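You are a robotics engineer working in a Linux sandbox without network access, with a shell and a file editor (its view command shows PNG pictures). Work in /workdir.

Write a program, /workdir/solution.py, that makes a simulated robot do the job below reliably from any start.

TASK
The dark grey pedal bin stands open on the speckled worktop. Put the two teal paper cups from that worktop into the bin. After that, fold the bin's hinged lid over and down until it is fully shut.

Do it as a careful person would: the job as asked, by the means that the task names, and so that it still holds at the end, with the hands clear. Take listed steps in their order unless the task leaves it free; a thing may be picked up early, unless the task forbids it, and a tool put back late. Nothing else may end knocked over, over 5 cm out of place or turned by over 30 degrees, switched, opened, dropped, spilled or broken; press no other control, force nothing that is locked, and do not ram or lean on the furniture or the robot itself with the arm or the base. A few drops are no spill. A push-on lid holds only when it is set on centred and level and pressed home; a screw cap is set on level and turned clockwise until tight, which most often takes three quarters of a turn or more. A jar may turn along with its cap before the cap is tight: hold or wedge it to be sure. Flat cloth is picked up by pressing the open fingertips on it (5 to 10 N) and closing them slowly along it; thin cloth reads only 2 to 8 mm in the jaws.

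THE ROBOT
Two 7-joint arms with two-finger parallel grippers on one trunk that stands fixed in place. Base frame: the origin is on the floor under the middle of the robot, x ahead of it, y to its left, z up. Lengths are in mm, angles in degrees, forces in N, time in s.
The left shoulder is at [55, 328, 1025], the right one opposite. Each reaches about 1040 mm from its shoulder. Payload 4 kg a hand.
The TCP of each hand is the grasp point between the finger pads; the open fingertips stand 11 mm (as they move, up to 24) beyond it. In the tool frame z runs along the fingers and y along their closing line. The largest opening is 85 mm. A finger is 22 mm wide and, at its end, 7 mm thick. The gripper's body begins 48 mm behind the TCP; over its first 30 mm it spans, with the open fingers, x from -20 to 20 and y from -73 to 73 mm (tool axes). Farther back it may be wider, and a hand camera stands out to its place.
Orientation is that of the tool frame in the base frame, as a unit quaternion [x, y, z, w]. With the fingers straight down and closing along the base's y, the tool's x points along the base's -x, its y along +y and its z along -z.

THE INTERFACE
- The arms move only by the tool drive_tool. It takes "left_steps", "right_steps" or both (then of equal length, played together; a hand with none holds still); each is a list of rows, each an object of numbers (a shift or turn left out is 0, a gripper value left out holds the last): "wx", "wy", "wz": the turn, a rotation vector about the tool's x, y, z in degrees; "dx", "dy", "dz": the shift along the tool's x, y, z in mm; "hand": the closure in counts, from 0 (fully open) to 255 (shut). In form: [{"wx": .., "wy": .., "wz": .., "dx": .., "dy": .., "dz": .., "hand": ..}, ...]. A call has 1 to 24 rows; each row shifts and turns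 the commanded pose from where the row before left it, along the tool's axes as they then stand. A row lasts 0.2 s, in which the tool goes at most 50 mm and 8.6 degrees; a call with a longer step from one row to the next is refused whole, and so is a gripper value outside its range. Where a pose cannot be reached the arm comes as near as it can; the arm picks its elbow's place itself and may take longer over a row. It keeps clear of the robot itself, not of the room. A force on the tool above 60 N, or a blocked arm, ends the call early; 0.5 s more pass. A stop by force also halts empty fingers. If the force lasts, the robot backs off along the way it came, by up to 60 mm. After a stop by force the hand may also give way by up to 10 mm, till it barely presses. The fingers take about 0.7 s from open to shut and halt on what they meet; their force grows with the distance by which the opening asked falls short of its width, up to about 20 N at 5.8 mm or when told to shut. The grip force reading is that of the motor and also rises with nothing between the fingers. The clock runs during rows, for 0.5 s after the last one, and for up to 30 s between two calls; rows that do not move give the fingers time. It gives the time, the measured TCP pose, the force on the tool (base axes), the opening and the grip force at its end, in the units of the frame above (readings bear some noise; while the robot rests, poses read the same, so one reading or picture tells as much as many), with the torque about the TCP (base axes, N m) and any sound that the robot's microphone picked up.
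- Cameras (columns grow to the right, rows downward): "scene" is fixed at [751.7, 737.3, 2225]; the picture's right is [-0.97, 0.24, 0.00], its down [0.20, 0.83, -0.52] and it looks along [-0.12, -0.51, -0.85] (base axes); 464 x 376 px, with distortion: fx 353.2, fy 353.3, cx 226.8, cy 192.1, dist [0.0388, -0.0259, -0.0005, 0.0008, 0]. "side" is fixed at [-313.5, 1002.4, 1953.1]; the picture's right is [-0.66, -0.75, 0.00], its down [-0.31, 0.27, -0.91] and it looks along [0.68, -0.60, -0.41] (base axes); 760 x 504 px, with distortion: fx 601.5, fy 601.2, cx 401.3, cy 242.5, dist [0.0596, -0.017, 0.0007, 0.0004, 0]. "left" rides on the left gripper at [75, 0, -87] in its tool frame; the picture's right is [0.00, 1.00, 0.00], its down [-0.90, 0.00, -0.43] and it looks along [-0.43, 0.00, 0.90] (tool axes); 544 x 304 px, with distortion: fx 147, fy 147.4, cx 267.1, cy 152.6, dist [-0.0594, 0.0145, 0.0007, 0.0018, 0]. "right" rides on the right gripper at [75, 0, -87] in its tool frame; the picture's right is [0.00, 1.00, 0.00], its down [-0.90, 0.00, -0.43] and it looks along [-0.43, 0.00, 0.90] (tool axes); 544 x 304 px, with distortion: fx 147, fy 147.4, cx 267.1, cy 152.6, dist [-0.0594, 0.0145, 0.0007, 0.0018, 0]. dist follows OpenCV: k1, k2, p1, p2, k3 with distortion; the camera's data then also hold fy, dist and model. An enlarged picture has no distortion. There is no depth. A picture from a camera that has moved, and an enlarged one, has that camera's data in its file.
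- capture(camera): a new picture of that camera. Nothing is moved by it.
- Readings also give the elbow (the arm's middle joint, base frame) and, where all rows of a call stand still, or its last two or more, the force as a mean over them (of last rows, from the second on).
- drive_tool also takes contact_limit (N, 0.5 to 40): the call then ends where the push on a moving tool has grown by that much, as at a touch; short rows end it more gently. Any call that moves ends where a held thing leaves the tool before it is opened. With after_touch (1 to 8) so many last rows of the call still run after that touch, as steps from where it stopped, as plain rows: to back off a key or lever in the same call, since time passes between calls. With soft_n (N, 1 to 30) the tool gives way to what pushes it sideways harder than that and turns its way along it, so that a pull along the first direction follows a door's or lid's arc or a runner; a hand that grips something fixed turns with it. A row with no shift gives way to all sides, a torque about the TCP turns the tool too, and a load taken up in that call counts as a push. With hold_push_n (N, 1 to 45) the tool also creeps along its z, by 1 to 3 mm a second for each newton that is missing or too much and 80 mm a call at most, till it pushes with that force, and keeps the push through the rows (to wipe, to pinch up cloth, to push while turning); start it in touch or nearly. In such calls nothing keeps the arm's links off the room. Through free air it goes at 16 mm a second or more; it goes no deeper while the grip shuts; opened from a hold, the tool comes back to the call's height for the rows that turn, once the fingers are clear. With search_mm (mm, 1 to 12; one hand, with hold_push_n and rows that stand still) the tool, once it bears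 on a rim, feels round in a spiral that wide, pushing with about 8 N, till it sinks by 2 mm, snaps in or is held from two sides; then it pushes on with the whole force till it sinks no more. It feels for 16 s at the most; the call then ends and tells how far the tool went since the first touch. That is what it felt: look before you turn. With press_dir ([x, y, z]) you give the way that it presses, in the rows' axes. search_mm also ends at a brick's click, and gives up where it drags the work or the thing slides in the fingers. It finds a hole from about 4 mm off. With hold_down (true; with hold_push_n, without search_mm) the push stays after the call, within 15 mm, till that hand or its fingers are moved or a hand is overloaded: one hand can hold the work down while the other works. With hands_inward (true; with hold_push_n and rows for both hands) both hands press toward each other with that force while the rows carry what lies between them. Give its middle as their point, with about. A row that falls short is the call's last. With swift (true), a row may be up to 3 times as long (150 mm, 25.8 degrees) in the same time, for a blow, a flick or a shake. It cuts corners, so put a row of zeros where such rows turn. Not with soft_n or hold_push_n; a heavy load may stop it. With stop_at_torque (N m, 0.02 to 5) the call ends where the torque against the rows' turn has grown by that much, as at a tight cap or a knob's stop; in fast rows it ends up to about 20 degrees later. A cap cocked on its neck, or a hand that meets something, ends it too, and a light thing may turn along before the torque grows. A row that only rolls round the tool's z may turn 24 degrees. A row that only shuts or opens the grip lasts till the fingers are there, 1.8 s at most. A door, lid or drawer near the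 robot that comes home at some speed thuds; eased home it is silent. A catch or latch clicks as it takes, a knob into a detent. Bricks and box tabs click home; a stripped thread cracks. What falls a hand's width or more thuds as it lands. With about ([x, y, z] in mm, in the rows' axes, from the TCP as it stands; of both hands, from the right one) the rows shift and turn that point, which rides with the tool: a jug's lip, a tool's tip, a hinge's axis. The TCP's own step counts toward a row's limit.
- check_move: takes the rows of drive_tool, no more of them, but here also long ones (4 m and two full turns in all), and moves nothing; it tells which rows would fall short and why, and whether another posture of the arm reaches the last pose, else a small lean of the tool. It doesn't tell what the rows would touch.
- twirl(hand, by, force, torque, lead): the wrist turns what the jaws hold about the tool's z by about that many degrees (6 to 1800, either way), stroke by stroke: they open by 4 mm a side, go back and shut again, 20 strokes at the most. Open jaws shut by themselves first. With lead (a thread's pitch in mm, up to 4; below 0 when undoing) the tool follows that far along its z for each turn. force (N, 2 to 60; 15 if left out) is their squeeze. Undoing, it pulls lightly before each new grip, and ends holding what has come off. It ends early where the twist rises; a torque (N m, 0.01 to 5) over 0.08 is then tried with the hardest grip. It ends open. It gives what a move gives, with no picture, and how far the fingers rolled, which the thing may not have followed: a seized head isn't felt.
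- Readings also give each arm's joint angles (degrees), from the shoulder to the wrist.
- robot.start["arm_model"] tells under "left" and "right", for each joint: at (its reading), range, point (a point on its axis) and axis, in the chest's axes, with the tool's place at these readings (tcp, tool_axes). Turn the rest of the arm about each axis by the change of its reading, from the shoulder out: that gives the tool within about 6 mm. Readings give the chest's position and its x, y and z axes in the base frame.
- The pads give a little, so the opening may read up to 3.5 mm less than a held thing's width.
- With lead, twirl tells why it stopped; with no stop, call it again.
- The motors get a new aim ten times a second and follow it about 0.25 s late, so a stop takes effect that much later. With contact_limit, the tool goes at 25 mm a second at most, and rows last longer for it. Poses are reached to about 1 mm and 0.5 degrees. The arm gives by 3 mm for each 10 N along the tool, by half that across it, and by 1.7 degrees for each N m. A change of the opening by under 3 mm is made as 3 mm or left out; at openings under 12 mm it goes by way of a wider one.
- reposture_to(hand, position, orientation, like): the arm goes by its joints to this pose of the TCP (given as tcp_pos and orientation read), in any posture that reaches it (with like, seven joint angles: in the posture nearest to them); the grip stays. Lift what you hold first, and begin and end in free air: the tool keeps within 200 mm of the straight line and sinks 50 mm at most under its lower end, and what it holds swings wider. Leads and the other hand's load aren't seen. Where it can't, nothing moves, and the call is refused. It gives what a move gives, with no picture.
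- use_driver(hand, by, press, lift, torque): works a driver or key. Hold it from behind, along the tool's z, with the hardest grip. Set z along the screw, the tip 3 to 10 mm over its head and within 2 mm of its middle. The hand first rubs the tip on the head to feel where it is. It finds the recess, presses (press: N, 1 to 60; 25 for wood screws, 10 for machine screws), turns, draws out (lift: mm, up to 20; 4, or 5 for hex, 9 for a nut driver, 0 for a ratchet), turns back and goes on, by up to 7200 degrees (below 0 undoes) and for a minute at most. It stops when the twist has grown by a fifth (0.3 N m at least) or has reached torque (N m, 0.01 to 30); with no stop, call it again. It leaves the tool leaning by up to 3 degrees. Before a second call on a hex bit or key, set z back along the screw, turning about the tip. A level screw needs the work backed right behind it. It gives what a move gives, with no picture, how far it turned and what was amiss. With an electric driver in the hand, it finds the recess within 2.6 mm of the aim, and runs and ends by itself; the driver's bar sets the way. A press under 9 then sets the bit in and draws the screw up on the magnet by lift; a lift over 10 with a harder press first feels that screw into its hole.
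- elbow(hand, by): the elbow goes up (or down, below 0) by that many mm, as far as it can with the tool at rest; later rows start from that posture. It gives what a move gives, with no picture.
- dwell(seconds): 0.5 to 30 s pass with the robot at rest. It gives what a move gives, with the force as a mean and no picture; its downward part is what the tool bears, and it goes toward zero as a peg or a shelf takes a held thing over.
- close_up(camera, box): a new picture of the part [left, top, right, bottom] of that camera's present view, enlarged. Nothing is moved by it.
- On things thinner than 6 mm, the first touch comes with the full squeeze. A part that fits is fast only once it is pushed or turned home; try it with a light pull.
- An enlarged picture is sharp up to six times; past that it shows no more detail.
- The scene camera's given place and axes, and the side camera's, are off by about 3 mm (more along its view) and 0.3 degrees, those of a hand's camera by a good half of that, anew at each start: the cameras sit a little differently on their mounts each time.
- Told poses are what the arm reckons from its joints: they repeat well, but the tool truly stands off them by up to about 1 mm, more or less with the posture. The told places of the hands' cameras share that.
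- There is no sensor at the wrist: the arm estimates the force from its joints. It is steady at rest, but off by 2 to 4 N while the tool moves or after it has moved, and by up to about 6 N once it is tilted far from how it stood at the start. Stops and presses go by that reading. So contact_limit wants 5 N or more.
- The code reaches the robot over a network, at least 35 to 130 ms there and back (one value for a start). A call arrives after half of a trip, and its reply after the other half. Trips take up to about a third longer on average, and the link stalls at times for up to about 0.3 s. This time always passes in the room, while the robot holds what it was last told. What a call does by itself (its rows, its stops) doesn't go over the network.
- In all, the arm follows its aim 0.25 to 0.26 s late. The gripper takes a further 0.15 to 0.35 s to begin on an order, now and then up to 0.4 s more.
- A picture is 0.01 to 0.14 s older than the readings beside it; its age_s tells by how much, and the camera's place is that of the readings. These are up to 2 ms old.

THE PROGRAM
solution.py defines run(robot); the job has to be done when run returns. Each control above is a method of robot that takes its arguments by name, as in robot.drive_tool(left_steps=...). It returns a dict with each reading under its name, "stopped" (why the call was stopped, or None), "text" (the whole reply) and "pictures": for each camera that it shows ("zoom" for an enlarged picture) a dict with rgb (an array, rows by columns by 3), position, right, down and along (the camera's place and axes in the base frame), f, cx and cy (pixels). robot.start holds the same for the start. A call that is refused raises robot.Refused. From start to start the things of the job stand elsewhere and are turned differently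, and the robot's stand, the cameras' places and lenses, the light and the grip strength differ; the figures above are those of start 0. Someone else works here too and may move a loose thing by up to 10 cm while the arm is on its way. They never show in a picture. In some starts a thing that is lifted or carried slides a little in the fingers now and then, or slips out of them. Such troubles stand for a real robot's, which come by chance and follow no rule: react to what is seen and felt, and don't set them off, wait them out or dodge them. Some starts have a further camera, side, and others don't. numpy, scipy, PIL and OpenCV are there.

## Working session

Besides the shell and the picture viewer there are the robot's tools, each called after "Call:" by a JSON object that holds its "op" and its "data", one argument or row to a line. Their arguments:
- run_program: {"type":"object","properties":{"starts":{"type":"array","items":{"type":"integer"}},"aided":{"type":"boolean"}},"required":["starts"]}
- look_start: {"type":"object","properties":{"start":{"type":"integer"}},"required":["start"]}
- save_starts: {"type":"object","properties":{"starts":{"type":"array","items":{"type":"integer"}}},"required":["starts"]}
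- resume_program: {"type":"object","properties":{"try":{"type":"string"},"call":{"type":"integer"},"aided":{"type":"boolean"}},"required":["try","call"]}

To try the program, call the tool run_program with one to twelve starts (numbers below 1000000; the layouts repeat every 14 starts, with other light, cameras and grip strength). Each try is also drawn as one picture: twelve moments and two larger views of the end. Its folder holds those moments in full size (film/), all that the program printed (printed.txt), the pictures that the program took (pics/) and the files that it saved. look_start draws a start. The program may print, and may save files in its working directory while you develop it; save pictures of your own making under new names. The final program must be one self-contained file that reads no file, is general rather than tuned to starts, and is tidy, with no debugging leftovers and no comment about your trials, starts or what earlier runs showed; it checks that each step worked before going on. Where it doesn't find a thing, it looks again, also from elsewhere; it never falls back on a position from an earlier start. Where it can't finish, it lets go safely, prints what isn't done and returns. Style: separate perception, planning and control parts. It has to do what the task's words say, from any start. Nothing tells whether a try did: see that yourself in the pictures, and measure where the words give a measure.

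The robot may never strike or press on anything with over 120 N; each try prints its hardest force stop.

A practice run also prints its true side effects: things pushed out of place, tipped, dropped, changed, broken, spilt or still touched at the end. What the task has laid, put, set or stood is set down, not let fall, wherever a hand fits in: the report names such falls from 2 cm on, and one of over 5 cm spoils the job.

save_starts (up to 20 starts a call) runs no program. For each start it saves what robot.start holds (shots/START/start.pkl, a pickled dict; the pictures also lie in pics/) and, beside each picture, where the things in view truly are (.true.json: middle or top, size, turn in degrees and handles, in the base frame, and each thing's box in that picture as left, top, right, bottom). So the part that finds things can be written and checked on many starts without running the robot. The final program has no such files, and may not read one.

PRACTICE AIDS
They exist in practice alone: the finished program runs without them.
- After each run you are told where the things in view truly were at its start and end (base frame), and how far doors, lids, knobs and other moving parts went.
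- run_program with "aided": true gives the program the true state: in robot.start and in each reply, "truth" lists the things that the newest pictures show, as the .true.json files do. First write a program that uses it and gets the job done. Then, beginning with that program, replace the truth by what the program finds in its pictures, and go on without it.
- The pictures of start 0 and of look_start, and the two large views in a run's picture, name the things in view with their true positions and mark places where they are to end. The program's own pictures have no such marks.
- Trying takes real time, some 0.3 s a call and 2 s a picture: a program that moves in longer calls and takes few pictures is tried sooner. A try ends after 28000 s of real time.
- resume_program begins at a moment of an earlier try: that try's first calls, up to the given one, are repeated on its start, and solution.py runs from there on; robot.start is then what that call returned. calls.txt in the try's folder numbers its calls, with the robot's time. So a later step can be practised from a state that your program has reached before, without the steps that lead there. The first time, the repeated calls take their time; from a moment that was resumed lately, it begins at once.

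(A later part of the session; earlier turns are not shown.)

```bash
cd /workdir; cat src/12_see.py src/20_plan.py
```

```text
def fit_held_cup(pictures, load, position, axes):
    """How a held cup sits in the jaws now, in which it may have slid or swung, and the fit's score."""
    def slid(rows):
        swing = Rotation.from_rotvec(rows[..., 2:] * [0, 1, 0], degrees=True)
        return Cup(swing.apply(load.middle) + rows[..., :1] * [1, 0, 0] + rows[..., 1:2] * [0, 0, 1], swing.apply(load.axis))

    def score(rows, reach):
        return cup_score(pictures, slid(rows).carried_by(position, axes), reach) - 0.002 * np.abs(rows).sum(-1)

    rows = np.array(list(itertools.product(range(-12, 13, 4), range(-8, 25, 4), range(-40, 41, 10))), float)
    fits = []
    for row in [np.zeros(3), *peaks(score(rows, 4), rows, 15, 3)]:
        for reach in (3, 1.5):
            row, value = climb(lambda rows: score(rows, reach), row, [reach / 2, reach / 2, reach], 2)
        fits.append((slid(row), value))
    return max(fits, key=lambda fit: fit[1])


def covers_cup(picture, cup, pixels):
    """Which pixels show a cup."""
    front = np.cross(cup.axis, [0.6, 0.8, 0.01])
    radial = AROUND[:, :1] * unit(front) + AROUND[:, 1:2] * unit(np.cross(cup.axis, front))
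    points = np.concatenate([cup.middle + side * (CUP_HALF + 5) * cup.axis + (radius + 9) * radial
                             for side, radius in ((1, CUP_LIP), (-1, CUP_FOOT))])
    mask = np.zeros((picture.height, picture.width), np.uint8)
    cv2.fillConvexPoly(mask, cv2.convexHull(np.round(picture.project(points)[0]).astype(np.int32)), 1)
    return ndimage.map_coordinates(mask, [pixels[..., 1], pixels[..., 0]], order=0) > 0


class Worktop:
    """Where the speckled worktop is bare, and how high other things on it may stand."""

    CELL = 10.0

    def __init__(self, pictures, bin_, cups):
        self.cells = level_grid(np.arange(200, 1300, self.CELL), np.arange(-1100, 1100, self.CELL), WORKTOP_Z)
        voxels = self.cells[:, :, None] + np.arange(16)[:, None] * self.CELL * UP
        seen, clear = np.zeros((2, *voxels.shape[:-1]), bool)
        for picture in pictures:
            pixels, inside = picture.project(voxels)
            inside[inside] = ~hidden_by_bin(voxels[inside], picture.position, bin_)
            shown = pixels[inside]
            seen |= inside
            clear[inside] |= (picture.sample("speckle", shown) > 0.5) | np.any([covers_cup(picture, cup, shown) for cup in cups], 0)
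        from_bin = np.linalg.norm(self.cells[..., :2] - bin_.xy, axis=-1)
        parts, _ = ndimage.label(ndimage.binary_opening(clear[..., 0], iterations=2))
        known = (from_bin > BIN_OUTER + 25) & (from_bin < BIN_OUTER + 60)
        known |= np.any([np.linalg.norm(self.cells - cup.middle, axis=-1) < 60 for cup in cups], 0)
        self.bare = np.isin(parts, parts[known]) & (parts > 0)
        extent = np.zeros(self.bare.shape, np.uint8)
        corners = np.argwhere(self.bare | (from_bin < BIN_OUTER))[:, ::-1]
        cv2.fillConvexPoly(extent, cv2.convexHull(corners.astype(np.int32)), 1)
        self.insets = self.CELL * (ndimage.distance_transform_edt(extent) - ndimage.distance_transform_edt(1 - extent))
        standing = np.logical_and.accumulate(seen & ~clear, axis=-1) & ((self.insets > 25) & (from_bin > BIN_OUTER + 12))[..., None]
        standing = ndimage.binary_opening(standing, np.ones((2, 2, 2)))
        standing[0, 0, 0] = True
        self.distances = self.CELL * ndimage.distance_transform_edt(~standing)

    def lookup(self, table, points):
        index = (points[..., :table.ndim] - self.cells[0, 0, :table.ndim]) / self.CELL
        return ndimage.map_coordinates(table, np.moveaxis(index[None], -1, 0), order=1, mode="nearest")[0]

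    def free_points(self):
        """Places with room to stand a cup."""
        return self.cells[ndimage.distance_transform_edt(self.bare) * self.CELL >= 50][:, :2]

    def inset(self, points):
        """How far places lie inside the worktop's edge."""
        return self.lookup(self.insets, points)

    def clutter(self, points):
        """How far points are from the other things on the worktop."""
        return self.lookup(self.distances, points) + np.maximum(points[..., 2] - WORKTOP_Z - 15 * self.CELL, 0)


class Eyes:
    """Takes the pictures and makes out the things in them."""

    def __init__(self, robot):
        self.robot = robot
        self.cameras = [camera for camera in (*HANDS, "scene", "side") if camera in robot.start["pictures"]]

    def views(self, cameras=None):
        return [Picture(self.robot.capture(camera=camera)["pictures"][camera], camera) for camera in cameras or self.cameras]

    def close_ups(self, views, point, radius, bin_=None, most=3):
        """Enlarged pictures round a point, from the nearest views in which the bin does not hide it."""
        views = [view for view in views if view.box_round(point, radius) and not (bin_ and hidden_by_bin(point, view.position, bin_))]
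        views.sort(key=lambda view: np.linalg.norm(view.position - point))
        return [Picture(self.robot.close_up(camera=view.camera, box=view.box_round(point, radius))["pictures"]["zoom"], view.camera)
                for view in views[:most]]

    def cups(self, views, bin_):
        """The cups on the worktop, and the close-ups that showed them."""
        spots = [spot for view in views for spot in teal_places(view) if np.linalg.norm(spot[0][:2] - bin_.xy) > BIN_OUTER + 10]
        support = [sum(min(area, 1500) for other, area in spots if np.linalg.norm(other - place) < 50) for place, _ in spots]
        fits, pictures = [], []
        for place in peaks(support, np.array([place for place, _ in spots]), 55, 5) if spots else ():
            zooms = self.close_ups(views, place, 170, bin_)
            cup, score = fit_cup(zooms, place, 32) if zooms else (None, 0)
            if score > 0.3 and is_teal_cup(zooms, cup) and all(np.linalg.norm(cup.middle - other.middle) > 45 for other, _ in fits):
                fits.append((cup, score))
                pictures += zooms
        return [cup for cup, _ in sorted(fits, key=lambda fit: -fit[1])], pictures
# ======================================================================================
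# Planning: the arm as a chain of balls, the room as distances, paths by least squares
# ======================================================================================

OPEN_WIDTH = 85.0
GRIP_DEPTH = 10.0  # of the TCP under the mouth of a standing cup
SLEEVE, FINGER, LOAD = 1, 2, 3  # kinds of ball besides the arm's own (0)


def fingertip(width):
    """How far the fingertips stand beyond the TCP."""
    return np.interp(width, [0, 30, 60, OPEN_WIDTH], [24.5, 23.5, 18.5, 11.0])


def hand_balls(width, load):
    """Rows of x, y, z, radius and kind that cover the hand, in the tool frame."""
    tip, pad = fingertip(width), width / 2 + 7
    knuckle = np.interp(width, [0, OPEN_WIDTH], [34, 58])
    body = [(0, 0, z, 38.5) for z in range(-128, -265, -19)]
    body += [(0, -18, -80, 24), (0, 18, -80, 24), (82, 0, -104, 19), (52, 0, -118, 14),
             (-40, -8, -100, 16), (-40, 8, -100, 16), (-40, 0, -114, 18), (45, 0, -180, 20)]
    body += [(61, y, -156, 17) for y in (-32, 0, 32)]
    fingers = []
    for side in (-1, 1):
        body += [(0, side * 53, -86, 17), (0, side * (knuckle + 53) / 2, tip - 81, 17),
                 (0, side * knuckle, tip - 60, 17), (0, side * (pad + 1), tip - 47, 14)]
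        fingers += [(x, side * pad, tip - back, 7.5) for x in (-4.5, 4.5) for back in (6, 18, 31)]
    rows = [(*b, SLEEVE) for b in body] + [(*b, FINGER) for b in fingers]
    if load is not None:
        rows += [(*(load.middle + s * load.axis), r, LOAD) for s, r in ((-18, 29), (2, 32), (22, 36))]
    return np.array(rows, float)


class Arm:
    """Kinematics of one arm; every method takes any stack of postures."""

    def __init__(self, start, name):
        model = start["arm_model"][name]
        chest, axes = np.array(start["chest position"]), np.array(start["chest axes"]).T
        self.name = name
        self.zero = np.array(model["at"])
        self.low, self.high = np.array(model["range"]).T
        self.points = np.array(model["point"]) @ axes.T + chest
        self.axes = unit(np.array(model["axis"]) @ axes.T)
        self.skews = np.cross(np.eye(3), self.axes[:, None])
        self.tcp = axes @ model["tcp"] + chest
        self.tool_axes = Rotation.from_matrix(axes @ np.array(model["tool_axes"]).T).as_matrix()
        self.shoulder, elbow, wrist = self.points[[1, 3, 5]]
        self.span = np.linalg.norm(elbow - self.shoulder) + np.linalg.norm(wrist - elbow)
        self.hand_length = np.linalg.norm(self.tcp - wrist)
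        balls = [(2, self.shoulder + (elbow - self.shoulder) * f, 54) for f in (0.3, 0.5, 0.7, 0.85)]
        balls += [(2, elbow, 70)]
        balls += [(3, elbow + (wrist - elbow) * f, r) for f, r in ((0.2, 56), (0.36, 47), (0.5, 41), (0.62, 39))]
        for side in (-1, 1):
            wide = side * self.axes[5]
            balls += [(4, wrist + unit(elbow - wrist) * d + wide * w, 37) for d, w in ((88, 3), (58, 8), (29, 15), (0, 19))]
            balls += [(5, wrist + unit(self.tcp - wrist) * 26 + wide * 14, 37)]
        self.ball_links, self.ball_points, self.ball_radii = map(np.array, zip(*balls))

    def links(self, q):
        """Rotation and shift of each link from the model's posture."""
        a = np.radians(q - self.zero)[..., None, None]
        steps = np.eye(3) + np.sin(a) * self.skews + (1 - np.cos(a)) * (self.skews @ self.skews)
        offsets = self.points - np.einsum("...jab,jb->...ja", steps, self.points)
        rotations, shifts = [steps[..., 0, :, :]], [offsets[..., 0, :]]
        for j in range(1, 7):
            shifts.append(shifts[-1] + np.einsum("...ab,...b->...a", rotations[-1], offsets[..., j, :]))
            rotations.append(rotations[-1] @ steps[..., j, :, :])
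        return np.stack(rotations, -3), np.stack(shifts, -2)

    def tool(self, q, links=None):
        rotations, shifts = links or self.links(q)
        return rotations[..., 6, :, :] @ self.tcp + shifts[..., 6, :], rotations[..., 6, :, :] @ self.tool_axes

    def jacobian(self, q):
        """The tool's pose and its rates per radian, with shifts in units of 300 mm."""
        rotations, shifts = links = self.links(q)
        position, axes = self.tool(q, links)
        joint_axes = np.einsum("...jab,jb->...ja", rotations, self.axes)
        joint_points = np.einsum("...jab,jb->...ja", rotations, self.points) + shifts
        linear = np.cross(joint_axes, position[..., None, :] - joint_points) / 300
        return position, axes, np.swapaxes(np.concatenate([linear, joint_axes], -1), -1, -2)

    def solve(self, q, position, axes, rounds=40):
        """Postures for tool poses by least joint motion from q, and whether they got there."""
        q = np.array(np.broadcast_arrays(q, position[..., :1])[0], float)
        for _ in range(rounds):
            now, now_axes, jacobian = self.jacobian(q)
            twist = Rotation.from_matrix((axes @ np.swapaxes(now_axes, -1, -2)).reshape(-1, 3, 3)).as_rotvec()
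            error = np.concatenate([(position - now) / 300, twist.reshape(now.shape)], -1)
            miss = np.linalg.norm(error, axis=-1)
            if miss.max() < 2e-4:
                break
            gram = jacobian @ np.swapaxes(jacobian, -1, -2) + (1e-4 + 0.02 * miss[..., None, None] ** 2) * np.eye(6)
            step = np.degrees(np.einsum("...ij,...i->...j", jacobian, np.linalg.solve(gram, error[..., None])[..., 0]))
            step *= np.minimum(1, 25 / np.maximum(np.abs(step).max(-1, keepdims=True), 1e-9))
            q = np.clip(q + step, self.low + 4, self.high - 4)
        return q, miss < 3e-3

    def seeds(self, position, axes):
        """Rough elbow-up postures for tool poses, one per swivel and way of folding the shoulder."""
        wrist = position - axes[..., 2] * self.hand_length
        bearing = azimuth_of(wrist - self.shoulder)[..., None] * self.axes[0, 2]
        patterns = np.array([[-150, -35, -40, 60, -20, 75, 0], [-120, -35, -80, 60, -45, 75, 0],
                             [-30, 35, -140, 60, 20, 75, 0], [30, 35, 140, 60, -20, 75, 0],
                             [150, -35, 40, 60, 20, 75, 0]], float)
        q = np.array(np.broadcast_arrays(patterns, bearing[..., None])[0])
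        q[..., 0] = np.clip(q[..., 0] + bearing, self.low[0] + 10, self.high[0] - 10)
        now = self.tool(q)[1]
        wanted = axes[..., None, :, 0]
        roll = np.degrees(np.arctan2(dot(wanted, now[..., 1]), dot(wanted, now[..., 0])))
        q[..., 6] = np.clip(roll * np.sign(self.axes[6] @ self.tool_axes[:, 2]), -165, 165)
        return q

    def postures(self, position, axes):
        """Several postures for each tool pose, and which of them reach it."""
        return self.solve(self.seeds(position, axes), position[..., None, :], axes[..., None, :, :])

    def strain(self, q):
        """By how many degrees a posture is uncomfortably near each joint's ends and each singularity."""
        ends = np.minimum(q - self.low, self.high - q) - 18
        singular = np.hypot(q[..., [1, 5]], np.abs(q[..., [2, 4]]) - 90) - 35
        return np.maximum(0, -np.concatenate([ends, singular], -1))


class Body:
    """An arm with its hand at some opening and, maybe, a cup in it."""

    def __init__(self, arm, width=OPEN_WIDTH, load=None):
        self.arm, self.load = arm, load
        hand = hand_balls(width, load)
        self.offsets = hand[:, :3]
        self.radii = np.r_[arm.ball_radii, hand[:, 3]]
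        self.kinds = np.r_[np.zeros(len(arm.ball_radii)), hand[:, 4]]

    def place(self, q):
        """The balls' middles, and the tool's position and axes."""
        arm = self.arm
        rotations, shifts = links = arm.links(q)
        position, axes = arm.tool(q, links)
        limbs = np.einsum("...jab,jb->...ja", rotations[..., arm.ball_links, :, :], arm.ball_points)
        hand = position[..., None, :] + self.offsets @ np.swapaxes(axes, -1, -2)
        return np.concatenate([limbs + shifts[..., arm.ball_links, :], hand], -2), position, axes


def corner(a, b):
    """Signed distance to the region where both of two square-set distances are negative."""
    return np.hypot(np.maximum(a, 0), np.maximum(b, 0)) + np.minimum(np.maximum(a, b), 0)


def lid_distance(points, bin_, angle=None):
    out, across, up = (dot(points - bin_.pivot, v[..., None, :]) for v in bin_.lid_axes(angle))
    radius = np.hypot(out - LID_RADIUS, across)
    disc = corner(radius - LID_RADIUS, np.maximum(LID_UNDERSIDE - up, up - np.interp(radius, *LID_DOME)))
    plan = corner(np.abs(across) - TAB_HALF_WIDTH, np.abs(out - TAB_END + 20) - 20)
    return np.minimum(disc, corner(plan, np.abs(up - 2) - 4))


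def cup_distance(points, cup):
    along = (points - cup.middle) @ cup.axis
    radius = np.sqrt(np.maximum(dot(points - cup.middle, points - cup.middle) - along ** 2, 0))
    return corner(radius - cup_radius(along) - 2, np.abs(along) - CUP_HALF)


@dataclass
class Room:
    """All that an arm has to keep clear of."""
    bin: Bin = None
    cups: list = field(default_factory=list)
    clutter: object = None  # maps points to their distance from things on the worktop
    other_arm: tuple = None  # middles and radii of its balls

    def bin_gaps(self, body, points, hollow=False):
        radius = np.linalg.norm(points[..., :2] - self.bin.xy, axis=-1)
        wall = np.maximum(radius - BIN_OUTER, BIN_INNER - radius) if hollow else radius - BIN_OUTER
        hinge = np.clip((points - self.bin.pivot) @ heading(self.bin.hinge + 90), -30, 30)
        block = np.linalg.norm(points - self.bin.lid_point(0, hinge, 0) + 3 * UP, axis=-1) - 14
        return np.minimum(corner(wall, points[..., 2] - BIN_RIM_Z), block) - body.radii

    def robot_gaps(self, body, points):
        gaps = corner(points[..., 0] + np.where(body.kinds > 0, -90, 40), np.abs(points[..., 1]) - np.where(body.kinds > 0, 400, 140))
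        if self.other_arm is not None:
            middles, radii = self.other_arm
            squares = dot(points, points)[..., None] - 2 * points @ middles.T + dot(middles, middles)
            gaps = np.minimum(gaps, (np.sqrt(np.maximum(squares, 0)) - radii).min(-1) - 25)
        return gaps - body.radii

    def gaps(self, body, points, hollow=False):
        """Each ball's clearance from each kind of obstacle, side by side."""
        floor = BIN_FLOOR_Z if hollow else WORKTOP_Z
        gaps = [np.where(body.kinds == LOAD, 999, points[..., 2] - floor - body.radii), self.robot_gaps(body, points)]
        if self.bin is not None:
            gaps += [self.bin_gaps(body, points, hollow), lid_distance(points, self.bin) - body.radii]
        if self.cups:
            gaps.append(np.min([cup_distance(points, cup) for cup in self.cups], 0) - body.radii)
        if self.clutter is not None and not hollow:
            gaps.append(self.clutter(points) - body.radii)
        return np.concatenate(gaps, -1)

    def clearance(self, body, q, hollow=False):
        return self.gaps(body, body.place(q)[0], hollow).min(-1)


def shortfall(value, wanted):
    return np.maximum(0, wanted - value)


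def between(path, step=2.0):
    """A joint path with postures put in so that no joint moves more than a step at a time."""
    parts = [np.linspace(a, b, int(np.abs(b - a).max() / step) + 2)[1:] for a, b in zip(path, path[1:])]
    return np.concatenate([path[:1], *parts])


def relax(arm, path, residuals, pinned=False, tension=0.1, swivel=0.0, rounds=40):
    """Least squares over a joint path: residuals at each posture, plus smoothness.

    swivel penalises motion that leaves the tool in place, which rows cannot command.
    Gives the path and its cost.
    """
    count = len(path)
    first = np.kron(np.diff(np.eye(count), axis=0), np.eye(7))
    second = np.kron(np.diff(np.eye(count), 2, axis=0), np.eye(7))
    smooth = tension ** 2 * (first.T @ first + 4 * second.T @ second)
    free = slice(7, -7) if pinned else slice(None)
    nudges = np.vstack([np.zeros(7), 0.02 * np.eye(7)])[:, None]

    def stiffness(q):
        if not swivel:
            return smooth
        idle = np.linalg.svd(arm.jacobian((q[1:] + q[:-1]) / 2)[2])[2][:, -1]
        drift = swivel * np.einsum("kj,kjn->kn", idle, first.reshape(count - 1, 7, -1))
        return smooth + drift.T @ drift

    def cost(q, matrix):
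        return (residuals(q) ** 2).sum() + q.ravel() @ matrix @ q.ravel()

    damping, value = 0.05, np.inf
    for _ in range(rounds):
        matrix = stiffness(path)
        probes = residuals(path + nudges)
        slopes = np.moveaxis(probes[1:] - probes[0], 0, 1) / 0.02
        normal = matrix.copy()
        for k, block in enumerate(slopes @ np.swapaxes(slopes, 1, 2)):
            normal[7 * k:7 * k + 7, 7 * k:7 * k + 7] += block
        gradient = np.einsum("kjr,kr->kj", slopes, probes[0]).ravel() + matrix @ path.ravel()
        before = value = (probes[0] ** 2).sum() + path.ravel() @ matrix @ path.ravel()
        for _ in range(8):
            step = np.zeros(7 * count)
            step[free] = np.linalg.solve((normal + damping * np.eye(7 * count))[free, free], -gradient[free])
            trial = np.clip(path + step.reshape(-1, 7), arm.low, arm.high)
            trial_cost = cost(trial, matrix)
            if trial_cost < before:
                path, value, damping = trial, trial_cost, damping / 3
                break
            damping = max(damping * 5, 0.01)
        if before - value < 1e-3 * before:
            break
    return path, value


def plan_transfer(body, room, start, goal, detours, over_worktop=None):
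    """A clear joint path between two postures, or None. A load is kept level and over the worktop."""
    arm = body.arm
    ends = room.gaps(body, body.place(np.array([start, goal]))[0])
    share = np.linspace(0, 1, 24)
    wanted = np.minimum(45, np.minimum(ends[0] + 200 * share[:, None], ends[1] + 200 * share[::-1, None]))
    needed = np.minimum(18, ends.min(0) - 4)

    def residuals(q):
        points, position, axes = body.place(q)
        parts = [0.5 * shortfall(room.gaps(body, points), wanted), 0.15 * arm.strain(q)]
        if body.load is not None:
            parts.append(0.2 * shortfall(60, angle_between(axes[..., 2], -UP) - 15)[..., None])
            if over_worktop is not None:
                parts.append(0.02 * np.clip(60 - over_worktop(position), 0, 250)[..., None])
        return np.concatenate(parts, -1)

    for detour in [(start + goal) / 2, *detours]:
        guess = np.stack([np.interp(share, [0, 0.5, 1], joint) for joint in zip(start, detour, goal)], -1)
        path, _ = relax(arm, guess, residuals, pinned=True, tension=0.25)
        if (room.gaps(body, body.place(between(path))[0]) >= needed).all():
            return path
    return None


@dataclass
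class Lowering:
    """A joint path that takes a held cup from above the bin's mouth to its floor."""
    path: np.ndarray
    cost: float
    clearance: float
    fall: float
    tilt: float

    @property
    def good(self):
        return self.clearance > 10 and self.fall < 8 and self.tilt < 18

    @property
    def possible(self):
        return self.clearance > 4 and self.fall < 18


def resting_tilt(axis_z):
    """The angle between a cup's axis and the nearest way it can rest."""
    angle = np.degrees(np.arccos(np.clip(axis_z, -1, 1)))
    return np.minimum(np.minimum(angle, 180 - angle), np.abs(angle - 90 + CUP_LEAN))


def plan_lowering(arm, load, room, leave_room, guess=None):
    """The best way found to set a held cup on the bin's floor; leave_room keeps it off the middle."""
    body = Body(arm, OPEN_WIDTH, load)
    bin_ = room.bin
    heights = np.linspace(BIN_RIM_Z + 35, BIN_FLOOR_Z + 2, 21)
    last = np.arange(len(heights)) == len(heights) - 1

    def cup_state(position, axes):
        middle, axis_z = position + axes @ load.middle, axes[..., 2, :] @ load.axis
        offset = np.linalg.norm(middle[..., :2] - bin_.xy, axis=-1)
        return middle[..., 2] - cup_drop(axis_z) - heights, offset, resting_tilt(axis_z)

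    def residuals(q):
        points, position, axes = body.place(q)
        high, offset, tilt = cup_state(position, axes)
        gaps = room.gaps(body, points, hollow=True)
        task = [np.where(high < 0, 3, 0.8) * high, 0.3 * shortfall(60, offset),
                last * shortfall(offset, 44 * leave_room), last * 0.45 * shortfall(6, tilt)]
        return np.concatenate([0.12 * shortfall(gaps, 26), 0.7 * shortfall(gaps, 15), 0.12 * arm.strain(q),
                               0.5 * shortfall(q[..., 3:4], 16), np.stack(task, -1)], -1)

    def polish(path, rounds):
        path, cost = relax(arm, path, residuals, tension=0.16, swivel=1.0, rounds=rounds)
        high, _, tilt = cup_state(*arm.tool(path))
        clearance = room.clearance(body, between(path, 1.0), True).min()
        return Lowering(path, cost + 2 * shortfall(clearance, 13) ** 2, clearance, high[-1] + 2, tilt[-1])

    guesses = [guess] if guess is not None else lowering_guesses(body, room, heights, residuals)
    drafts = sorted((polish(path, 8) for path in guesses), key=lambda plan: plan.cost)
    return min((polish(plan.path, 60) for plan in drafts[:4]), key=lambda plan: plan.cost, default=None)


def lowering_guesses(body, room, heights, residuals):
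    """First paths to improve on: for each side of the floor and roll of the hand, the best posture."""
    arm, load = body.arm, body.load
    bearing = azimuth_of(room.bin.mouth - arm.shoulder)
    depth = np.linspace(0, 1, len(heights))
    positions, frames = [], []
    for roll, side, low_lean in ((0, 0, 20), (0, 180, 5), (0, 90, 12), (0, -90, 12), (70, 90, 12),
                                 (-70, -90, 12), (180, 0, 12), (130, 45, 12), (-130, -45, 12)):
        axes = np.array([leaning_tool(bearing, lean) @ turn(UP, roll) for lean in np.interp(depth, [0, 0.5, 1], [48, 20, low_lean])])
        middles = at_height(room.bin.xy, 0) + np.outer(40 * depth ** 2, heading(bearing + side))
        middles[:, 2] = heights + cup_drop(axes[:, 2] @ load.axis)
        positions.append(middles - axes @ load.middle)
        frames.append(axes)
    positions, frames = np.array(positions), np.array(frames)
    steps = [arm.postures(positions[:, -1], frames[:, -1])[0]]
    for k in range(len(heights) - 2, -1, -1):
        steps.append(arm.solve(steps[-1], positions[:, k, None], frames[:, k, None], rounds=8)[0])
    paths = np.stack(steps[::-1], -2)
    costs = (residuals(paths) ** 2).sum((-1, -2)) + 0.05 * (np.diff(paths, axis=-2) ** 2).sum((-1, -2))
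    return [options[np.argmin(cost)] for options, cost in zip(paths, costs)]
```

```bash
cd /workdir; cat src/22_plan.py src/30_control.py
```

```text
@dataclass
class Reach:
    """A tool pose, and the posture from which a straight move gets there."""
    arm: Arm
    hover: np.ndarray
    position: np.ndarray
    axes: np.ndarray
    back: np.ndarray  # from the pose to the hovering place
    cost: float


def best_reach(body, room, positions, frames, backs, costs, near):
    """The candidate pose with the clearest straight approach and the easiest posture, or None."""
    arm = body.arm
    positions, backs = (np.broadcast_to(v, frames.shape[:-1]) for v in (positions, backs))
    wrists = np.stack([positions, positions + backs]) - frames[..., 2] * arm.hand_length
    within = np.flatnonzero(np.linalg.norm(wrists - arm.shoulder, axis=-1).max(0) < arm.span - 5)
    if not len(within):
        return None
    q, reached = arm.postures(positions[within], frames[within])
    index = within[np.nonzero(reached)[0]]
    if not len(index):
        return None
    steps, fine = [q[reached]], True
    for share in (0.25, 0.5, 0.75, 1.0):
        q, reached = arm.solve(steps[-1], positions[index] + share * backs[index], frames[index], rounds=10)
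        steps.append(q)
        fine = fine & reached
    paths = np.stack(steps, 1)
    points = body.place(paths)[0]
    gaps = replace(room, clutter=None).gaps(body, points)
    cost = (np.broadcast_to(costs, len(frames))[index] + 0.03 * shortfall(gaps.min(1), 30).max(-1) ** 2
            + 0.002 * (shortfall(gaps.min(1), 40) ** 2).sum(-1) + 0.05 * (arm.strain(paths).max(1) ** 2).sum(-1)
            + 0.03 * np.abs(paths[:, -1] - near).sum(-1))
    if room.clutter is not None:
        cost += 0.05 * shortfall((room.clutter(points) - body.radii)[..., body.kinds != LOAD].min((1, 2)), 20) ** 2
    cost[~fine | (gaps.min((1, 2)) < 5) | (paths[..., 3].min(1) < 12)] = np.inf
    best = np.argmin(cost)
    k = index[best]
    return Reach(arm, paths[best, -1], positions[k], frames[k], backs[k], cost[best]) if cost[best] < np.inf else None


def plan_lookout(body, room, y, near):
    """A pose near the trunk, at about some y, from which the hand's camera overlooks the worktop."""
    shifts = np.array([0, 70, 150]) * np.sign(y)
    positions = np.array([[395 - 0.2 * abs(shift), y + shift, 1400] for shift in shifts])
    frames = np.array([leaning_tool(-0.045 * position[1], 55) for position in positions])
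    return best_reach(body, replace(room, clutter=None), positions, frames, 0 * UP, 0.15 * np.abs(shifts), near)


def lift_for(frames):
    """The way up and back from a grasp."""
    return 110 * unit(1.5 * UP - frames[..., 2])


def grip_point(cup):
    """Where the TCP goes to take a cup."""
    if cup.lying:
        return cup.middle + 8 * cup.axis + 4 * UP
    return cup.middle + UP * (CUP_HALF - GRIP_DEPTH - (8 if cup.axis[2] < 0 else 0))


def plan_grasp(arm, room, cup, near, leans):
    """The best grasp across a cup. A lean below zero has the camera behind the fingers."""
    target = grip_point(cup)
    bearing = azimuth_of(target - arm.shoulder)
    frames, costs = [], []
    for lean in leans:
        if cup.lying:
            for way, side in itertools.product((0, 180), (0, -12, 12, -22, 22)):
                level = heading(azimuth_of(cup.axis) + way)
                frames.append(turn(level, side) @ leaning_tool(azimuth_of(level), abs(lean), lean >= 0))
                costs.append(0.15 * abs(abs(lean) - 35) + 0.5 * abs(side) + 3 * (way == 0))
        else:
            for swing in range(-180, 180, 20) if abs(lean) < 15 else range(-75, 76, 15):
                frames.append(leaning_tool(bearing + swing, abs(lean), lean >= 0))
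                costs.append(0.1 * abs(lean) + 0.02 * abs(swing))
    frames = np.array(frames)
    return best_reach(Body(arm), room, target, frames, lift_for(frames), costs, near)


def plan_put_down(arm, room, load, spot, near):
    """A pose that rests a held cup on the worktop at a spot, standing if the grip allows it."""
    lying = np.sin(np.radians(CUP_LEAN)) * UP + np.cos(np.radians(CUP_LEAN)) * heading(0.0)
    frames, positions, costs = [], [], []
    for axis, cost in ((UP, 0), (-UP, 15), (lying, 60)):
        aim = [-UP if axis is lying else heading(90.0), np.array([0.0, 0, 1]) if axis is lying else np.array([0.0, 1, 0])]
        frame = Rotation.align_vectors([axis, aim[0]], [load.axis, aim[1]], [np.inf, 1])[0].as_matrix()
        for swing in range(0, 360, 15):
            frames.append(turn(UP, swing) @ frame)
            positions.append(at_height(spot, WORKTOP_Z + cup_drop(axis[2]) + 1.5) - frames[-1] @ load.middle)
            costs.append(cost)
    frames = np.array(frames)
    return best_reach(Body(arm, OPEN_WIDTH, load), room, np.array(positions), frames, lift_for(frames), costs, near)


@dataclass
class Route:
    """How a cup is to go on: into the bin, or to a spot on the worktop from where it can."""
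    grasp: Reach
    lowering: Lowering = None
    spot: np.ndarray = None


class RoutePlanner:
    """Finds routes for cups while the bin and what is in it stay as they are."""

    DIRECT_LEANS = (10, 0, 20, 30, 38)
    FETCH_LEANS = (0, 20, 30, 40, 50, 60, -20, -35, -50)

    def __init__(self, arms, homes, bin_room, leave_room):
        self.arms, self.homes, self.bin_room, self.leave_room = arms, homes, bin_room, leave_room
        self.lowerings = {}
        distance = {name: np.linalg.norm(bin_room.bin.xy - arm.shoulder[:2]) for name, arm in arms.items()}
        self.fillers = sorted((name for name in arms if distance[name] < max(720, min(distance.values()) + 1)), key=distance.get)

    def lowering(self, grasp, cup):
        load = cup.seen_from(grasp.position, grasp.axes)
        key = (grasp.arm.name, *np.round(load.middle), *np.round(20 * load.axis))
        if key not in self.lowerings:
            self.lowerings[key] = plan_lowering(grasp.arm, load, self.bin_room, self.leave_room)
        return self.lowerings[key]

    def direct(self, cup, rooms, postures):
        """The best route with one grasp, and its cost."""
        best = None, np.inf
        for name, lean in itertools.product(self.fillers, self.DIRECT_LEANS):
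            grasp = plan_grasp(self.arms[name], rooms[name], cup, postures[name], [lean])
            lowering = grasp and self.lowering(grasp, cup)
            if lowering and lowering.possible:
                cost = grasp.cost + 0.3 * lowering.cost + 40 * (not lowering.good)
                best = min(best, (Route(grasp, lowering), cost), key=lambda option: option[1])
        return best

    def spots(self, cup, rooms, worktop, count=14):
        """Free spots of the worktop that promise an easy grasp to an arm that can fill the bin."""
        points = worktop.free_points()
        inset = worktop.inset(points)
        room = rooms[self.fillers[0]]
        span = np.min([np.linalg.norm(points - self.arms[name].shoulder[:2], axis=-1) for name in self.fillers], 0)
        cost = (0.5 * shortfall(660, span) + 0.3 * shortfall(span, 480) + 0.7 * shortfall(inset, 110)
                + 0.7 * shortfall(np.linalg.norm(points - room.bin.xy, axis=-1), 280)
                + 0.05 * np.linalg.norm(points - cup.middle[:2], axis=-1))
        cost[(inset < 50) | (np.linalg.norm(points - room.bin.xy, axis=-1) < 190)] = np.inf
        for other in room.cups:
            cost[np.linalg.norm(points - other.middle[:2], axis=-1) < 105] = np.inf
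        for _ in range(count):
            if not len(points) or cost.min() == np.inf:
                return
            spot = points[np.argmin(cost)]
            cost[np.linalg.norm(points - spot, axis=-1) < 25] = np.inf
            yield spot

    def relay(self, cup, rooms, postures, worktop):
        """The best route by way of a spot on the worktop, and its cost."""
        grasps = [plan_grasp(self.arms[name], rooms[name], cup, postures[name], self.FETCH_LEANS) for name in HANDS]
        grasps = [grasp for grasp in grasps if grasp]
        best = None, np.inf
        for spot in self.spots(cup, rooms, worktop) if grasps else ():
            onward = self.direct(Cup(at_height(spot, WORKTOP_Z + CUP_HALF), UP), rooms, self.homes)[1]
            onward += 30 + 0.4 * shortfall(worktop.inset(spot), 90)
            for grasp in grasps if onward < best[1] else ():
                load = cup.seen_from(grasp.position, grasp.axes)
                put = plan_put_down(grasp.arm, rooms[grasp.arm.name], load, spot, grasp.hover)
                if put and onward + 0.5 * (grasp.cost + put.cost) < best[1]:
                    best = Route(grasp, spot=spot), onward + 0.5 * (grasp.cost + put.cost)
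        return best

    def route(self, cup, rooms, postures, worktop, may_relay):
        direct = self.direct(cup, rooms, postures)
        if direct[0] and (direct[1] < 55 or not may_relay):
            return direct[0]
        return min(direct, self.relay(cup, rooms, postures, worktop), key=lambda option: option[1])[0]


CAGE_WIDTH = 46.0  # the jaws stand this far open round the lid's edge
CAGE_OVERLAP = 23.0  # and the fingertips this far inside it


@dataclass
class Folding:
    """A joint path that slips the jaws over the lid's edge, leads it down and draws them off."""
    arm: Arm
    path: np.ndarray
    cost: float


def plan_folding(arms, rooms):
    """The best way found to lead the lid down, or None."""
    drafts = [draft for name in HANDS for around in (0, -30, 30, -55, 55, -80, 80)
              for draft in folding_drafts(arms[name], rooms[name], around)]
    plans = [polish() for _, polish in sorted(drafts, key=lambda draft: draft[0])[:8]]
    return min(filter(None, plans), key=lambda plan: plan.cost, default=None)


def folding_drafts(arm, room, around):
    """Rough paths for one place on the lid's edge, each with its cost and a way to polish it."""
    bin_ = room.bin
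    body = Body(arm, CAGE_WIDTH)
    ahead = fingertip(CAGE_WIDTH) - 10
    radial = np.array([np.cos(np.radians(around)), np.sin(np.radians(around))])
    inset = LID_RADIUS - CAGE_OVERLAP + 10
    lowest = np.degrees(np.arcsin((BIN_RIM_Z + 22 + CAGE_WIDTH / 2 - HINGE_Z - 6) / (LID_RADIUS + inset * radial[0])))
    first = max(bin_.lid, lowest + 1)
    angles = np.r_[first, first, np.linspace(first, lowest, 14), lowest, lowest]
    radii = inset + np.r_[80, 40, np.zeros(14), 30, 65]
    targets = bin_.lid_point(LID_RADIUS + radii * radial[0], radii * radial[1], 6, angles)
    out, across, normal = bin_.lid_axes(angles)
    inward = -(radial[0] * out + radial[1] * across)
    slack = np.interp(angles, [lowest, 45], [2, 14])
    bare = replace(room, bin=None)

    def faults(q):
        points, position, axes = body.place(q)
        skew = 90 - np.abs(angle_between(axes[..., 1], normal) - 90)
        lid = np.where(body.kinds == FINGER, 99, lid_distance(points, bin_, angles) - body.radii)
        return (position + ahead * axes[..., 2] - targets, skew - slack, angle_between(axes[..., 2], inward) - 20,
                lid, room.bin_gaps(body, points), bare.gaps(body, points))

    def residuals(q):
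        miss, skew, slant, lid, rim, rest = faults(q)
        turns = np.stack([0.4 * shortfall(0, skew), 0.15 * shortfall(0, slant)], -1)
        return np.concatenate([2 * miss, turns, 0.3 * shortfall(lid, np.where(body.kinds, 14, 40)), 0.3 * shortfall(rest, 40),
                               0.7 * shortfall(rim, np.where(body.kinds, 7, 30)), 0.12 * arm.strain(q)], -1)

    def polish(path):
        path, cost = relax(arm, path, residuals, tension=0.1, swivel=0.8, rounds=60)
        miss, skew, slant, lid, rim, rest = faults(path)
        sound = (np.abs(miss).max() < 3 and skew.max() < 16 and slant.max() < 35
                 and min(lid.min(), rim.min(), rest.min() - 10) > 2 and path[:, 3].min() > 10)
        return Folding(arm, path, cost + 0.3 * abs(around)) if sound else None

    frames = []
    for slant, skew, flip in itertools.product((-40, -15, 15, 40), (-0.5, 0, 0.5), (-1, 1)):
        along = inward * np.cos(np.radians(slant)) + np.cross(normal, inward) * np.sin(np.radians(slant))
        frames.append(tool_frame(along + skew * normal * (angles - lowest)[:, None] / LID_OPEN, flip * normal))
    frames = np.array(frames)
    positions = targets - ahead * frames[..., 2]
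    middle = len(angles) // 2
    steps = {middle: arm.postures(positions[:, middle], frames[:, middle])[0]}
    for k in [*range(middle + 1, len(angles)), *range(middle - 1, -1, -1)]:
        steps[k] = arm.solve(steps[k - np.sign(k - middle)], positions[:, k, None], frames[:, k, None], rounds=6)[0]
    paths = np.stack([steps[k] for k in range(len(angles))], -2).reshape(-1, len(angles), 7)
    costs = (residuals(paths) ** 2).sum((-1, -2)) + 0.02 * (np.diff(paths, axis=-2) ** 2).sum((-1, -2))
    for k in np.argsort(costs)[:3]:
        path, cost = relax(arm, paths[k], residuals, tension=0.1, swivel=0.8, rounds=6)
        yield cost + 0.3 * abs(around), lambda path=path: polish(path)


def plan_press(arm, room, near):
    """A pose with the shut fingertips 25 mm over the front of the shut lid's dome."""
    bin_ = replace(room.bin, lid=0.0)
    point = bin_.lid_point(LID_RADIUS + 40, 0, np.interp(40, *LID_DOME) + 25)
    bearing = azimuth_of(point - arm.shoulder)
    options = list(itertools.product((-40, -20, 0, 20, 40), (40, 50, 60, 68)))
    frames = np.array([leaning_tool(bearing + swing, lean) for swing, lean in options])
    positions = point - frames @ press_corner()
    return best_reach(Body(arm, 0.0), replace(room, bin=bin_), positions, frames, 50 * UP, [0.2 * lean for _, lean in options], near)


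def press_corner():
    """The lowest corner of the shut fingertips in the tool frame, when the camera is on top."""
    return np.array([-10.0, 0.0, fingertip(0.0) - 1])


# ======================================================================================
# Control: moves of one hand, each checked against the readings
# ======================================================================================

GRIP_FORCE = 3.0
TOUCH = 12.0


class Trouble(Exception):
    """A step did not go as planned."""


class Stopped(Trouble):
    """The robot ended a move early."""


class Hand:
    """One arm of the robot, with its latest readings."""

    def __init__(self, robot, name):
        self.robot, self.name = robot, name
        self.arm = Arm(robot.start, name)
        self.load = None  # the cup in its fingers, in the tool frame
        self.trail = []  # the poses by which it came here from free air
        self.read(robot.start)

    def read(self, reply):
        self.q = np.array(reply[f"{self.name}_joint angles"], float)
        self.position = np.array(reply[f"{self.name}_tcp_pos"], float)
        self.axes = Rotation.from_quat(reply[f"{self.name}_orientation"]).as_matrix()
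        self.width = reply[f"{self.name}_gripper_width"]
        self.squeeze = reply[f"{self.name}_grasp_force"]
        if reply["stopped"]:
            raise Stopped(f"the {self.name} arm stopped: {reply['stopped']}")

    @property
    def body(self):
        return Body(self.arm, min(self.width, OPEN_WIDTH), self.load)

    def drive(self, rows, **options):
        for first in range(0, len(rows), 24):
            self.read(self.robot.drive_tool(**{f"{self.name}_steps": rows[first:first + 24]}, **options))

    def open_to(self, width):
        self.drive([{"hand": int(np.clip(round(3 * (OPEN_WIDTH - width)), 0, 255))}])

    @property
    def gripping(self):
        return self.squeeze > 0.8 and self.width > 25

    def grip(self, diameter):
        """Shut on a soft thing, little by little, till it is held gently."""
        for width in np.arange(diameter - 8, diameter - 30, -3.5):
            self.open_to(width)
            if self.squeeze > GRIP_FORCE:
                return
        raise Trouble("the jaws shut on nothing")

    def glide(self, positions, frames=None, pace=15.0, touch=None):
        """Move the tool in straight lines through poses, pace mm a row; stop at a touch of so many N."""
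        positions = np.reshape(positions, (-1, 3))
        frames = np.broadcast_to(self.axes if frames is None else frames, (len(positions), 3, 3))
        rows, here, axes = [], self.position, self.axes
        for position, frame in zip(positions, frames):
            twist = Rotation.from_matrix(axes.T @ frame).as_rotvec(degrees=True)
            count = int(max(np.linalg.norm(position - here) / pace, np.linalg.norm(twist) / (0.25 * pace))) + 1
            for _ in range(count):
                values = [*((position - here) @ axes / count), *(twist / count)]
                rows.append(dict(zip(("dx", "dy", "dz", "wx", "wy", "wz"), map(float, values))))
                axes = axes @ Rotation.from_rotvec(twist / count, degrees=True).as_matrix()
            here = position
        self.drive(rows, **({"contact_limit": touch} if touch else {}))
        if np.linalg.norm(self.position - positions[-1]) > 8:
            raise Trouble(f"the {self.name} hand fell short of its aim")

    def feel_toward(self, positions, frames=None, touch=TOUCH):
        """Glide slowly into a tight place and remember the way."""
        positions = np.reshape(positions, (-1, 3))
        frames = np.broadcast_to(self.axes if frames is None else frames, (len(positions), 3, 3))
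        self.trail = [*(self.trail or [(self.position, self.axes)]), *zip(positions, frames)]
        self.glide(positions, frames, pace=5.0, touch=touch)

    def back_out(self, keep=0):
        """Go back along the remembered way, but for so many of its first poses."""
        if self.trail:
            positions, frames = map(np.array, zip(*self.trail))
            legs = np.diff(positions, axis=0)
            shares = np.clip(dot(self.position - positions[:-1], legs) / (dot(legs, legs) + 1e-6), 0, 1)
            misses = np.linalg.norm(positions[:-1] + shares[:, None] * legs - self.position, axis=-1)
            way = np.arange(np.argmin(misses), keep - 1, -1)
            if len(way):
                self.glide(positions[way], frames[way], pace=9.0)
            self.trail = self.trail[:keep + 1] if keep else []

    def follow(self, path):
        """Go along a joint path through free air, in hops that stay close to it."""
        tools = self.arm.tool(path)[0]
        here = 0
        while here < len(path) - 1:
            ahead = here + 1
            while ahead + 1 < len(path):
                direct = self.arm.tool(np.linspace(path[here], path[ahead + 1], ahead + 2 - here))[0]
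                if np.abs(path[ahead + 1] - path[here]).max() > 28 or np.abs(direct - tools[here:ahead + 2]).max() > 8:
                    break
                ahead += 1
            self.hop(path[ahead])
            here = ahead

    def hop(self, q):
        """Take a nearby posture by the joints; the robot may choose another, so ask again then."""
        position, axes = self.arm.tool(q)
        for _ in range(3):
            try:
                self.read(self.robot.reposture_to(hand=self.name, position=position.tolist(), like=q.tolist(),
                                                  orientation=Rotation.from_matrix(axes).as_quat().tolist()))
            except self.robot.Refused as refusal:
                raise Trouble(f"the {self.name} arm cannot take a posture: {refusal}")
            planned, taken = self.body.place(np.array([q, self.q]))[0]
            if np.abs(taken - planned).max() < 30 and np.abs(self.q - q).max() < 40:
                return
        raise Trouble(f"the {self.name} arm took another posture than planned")
```

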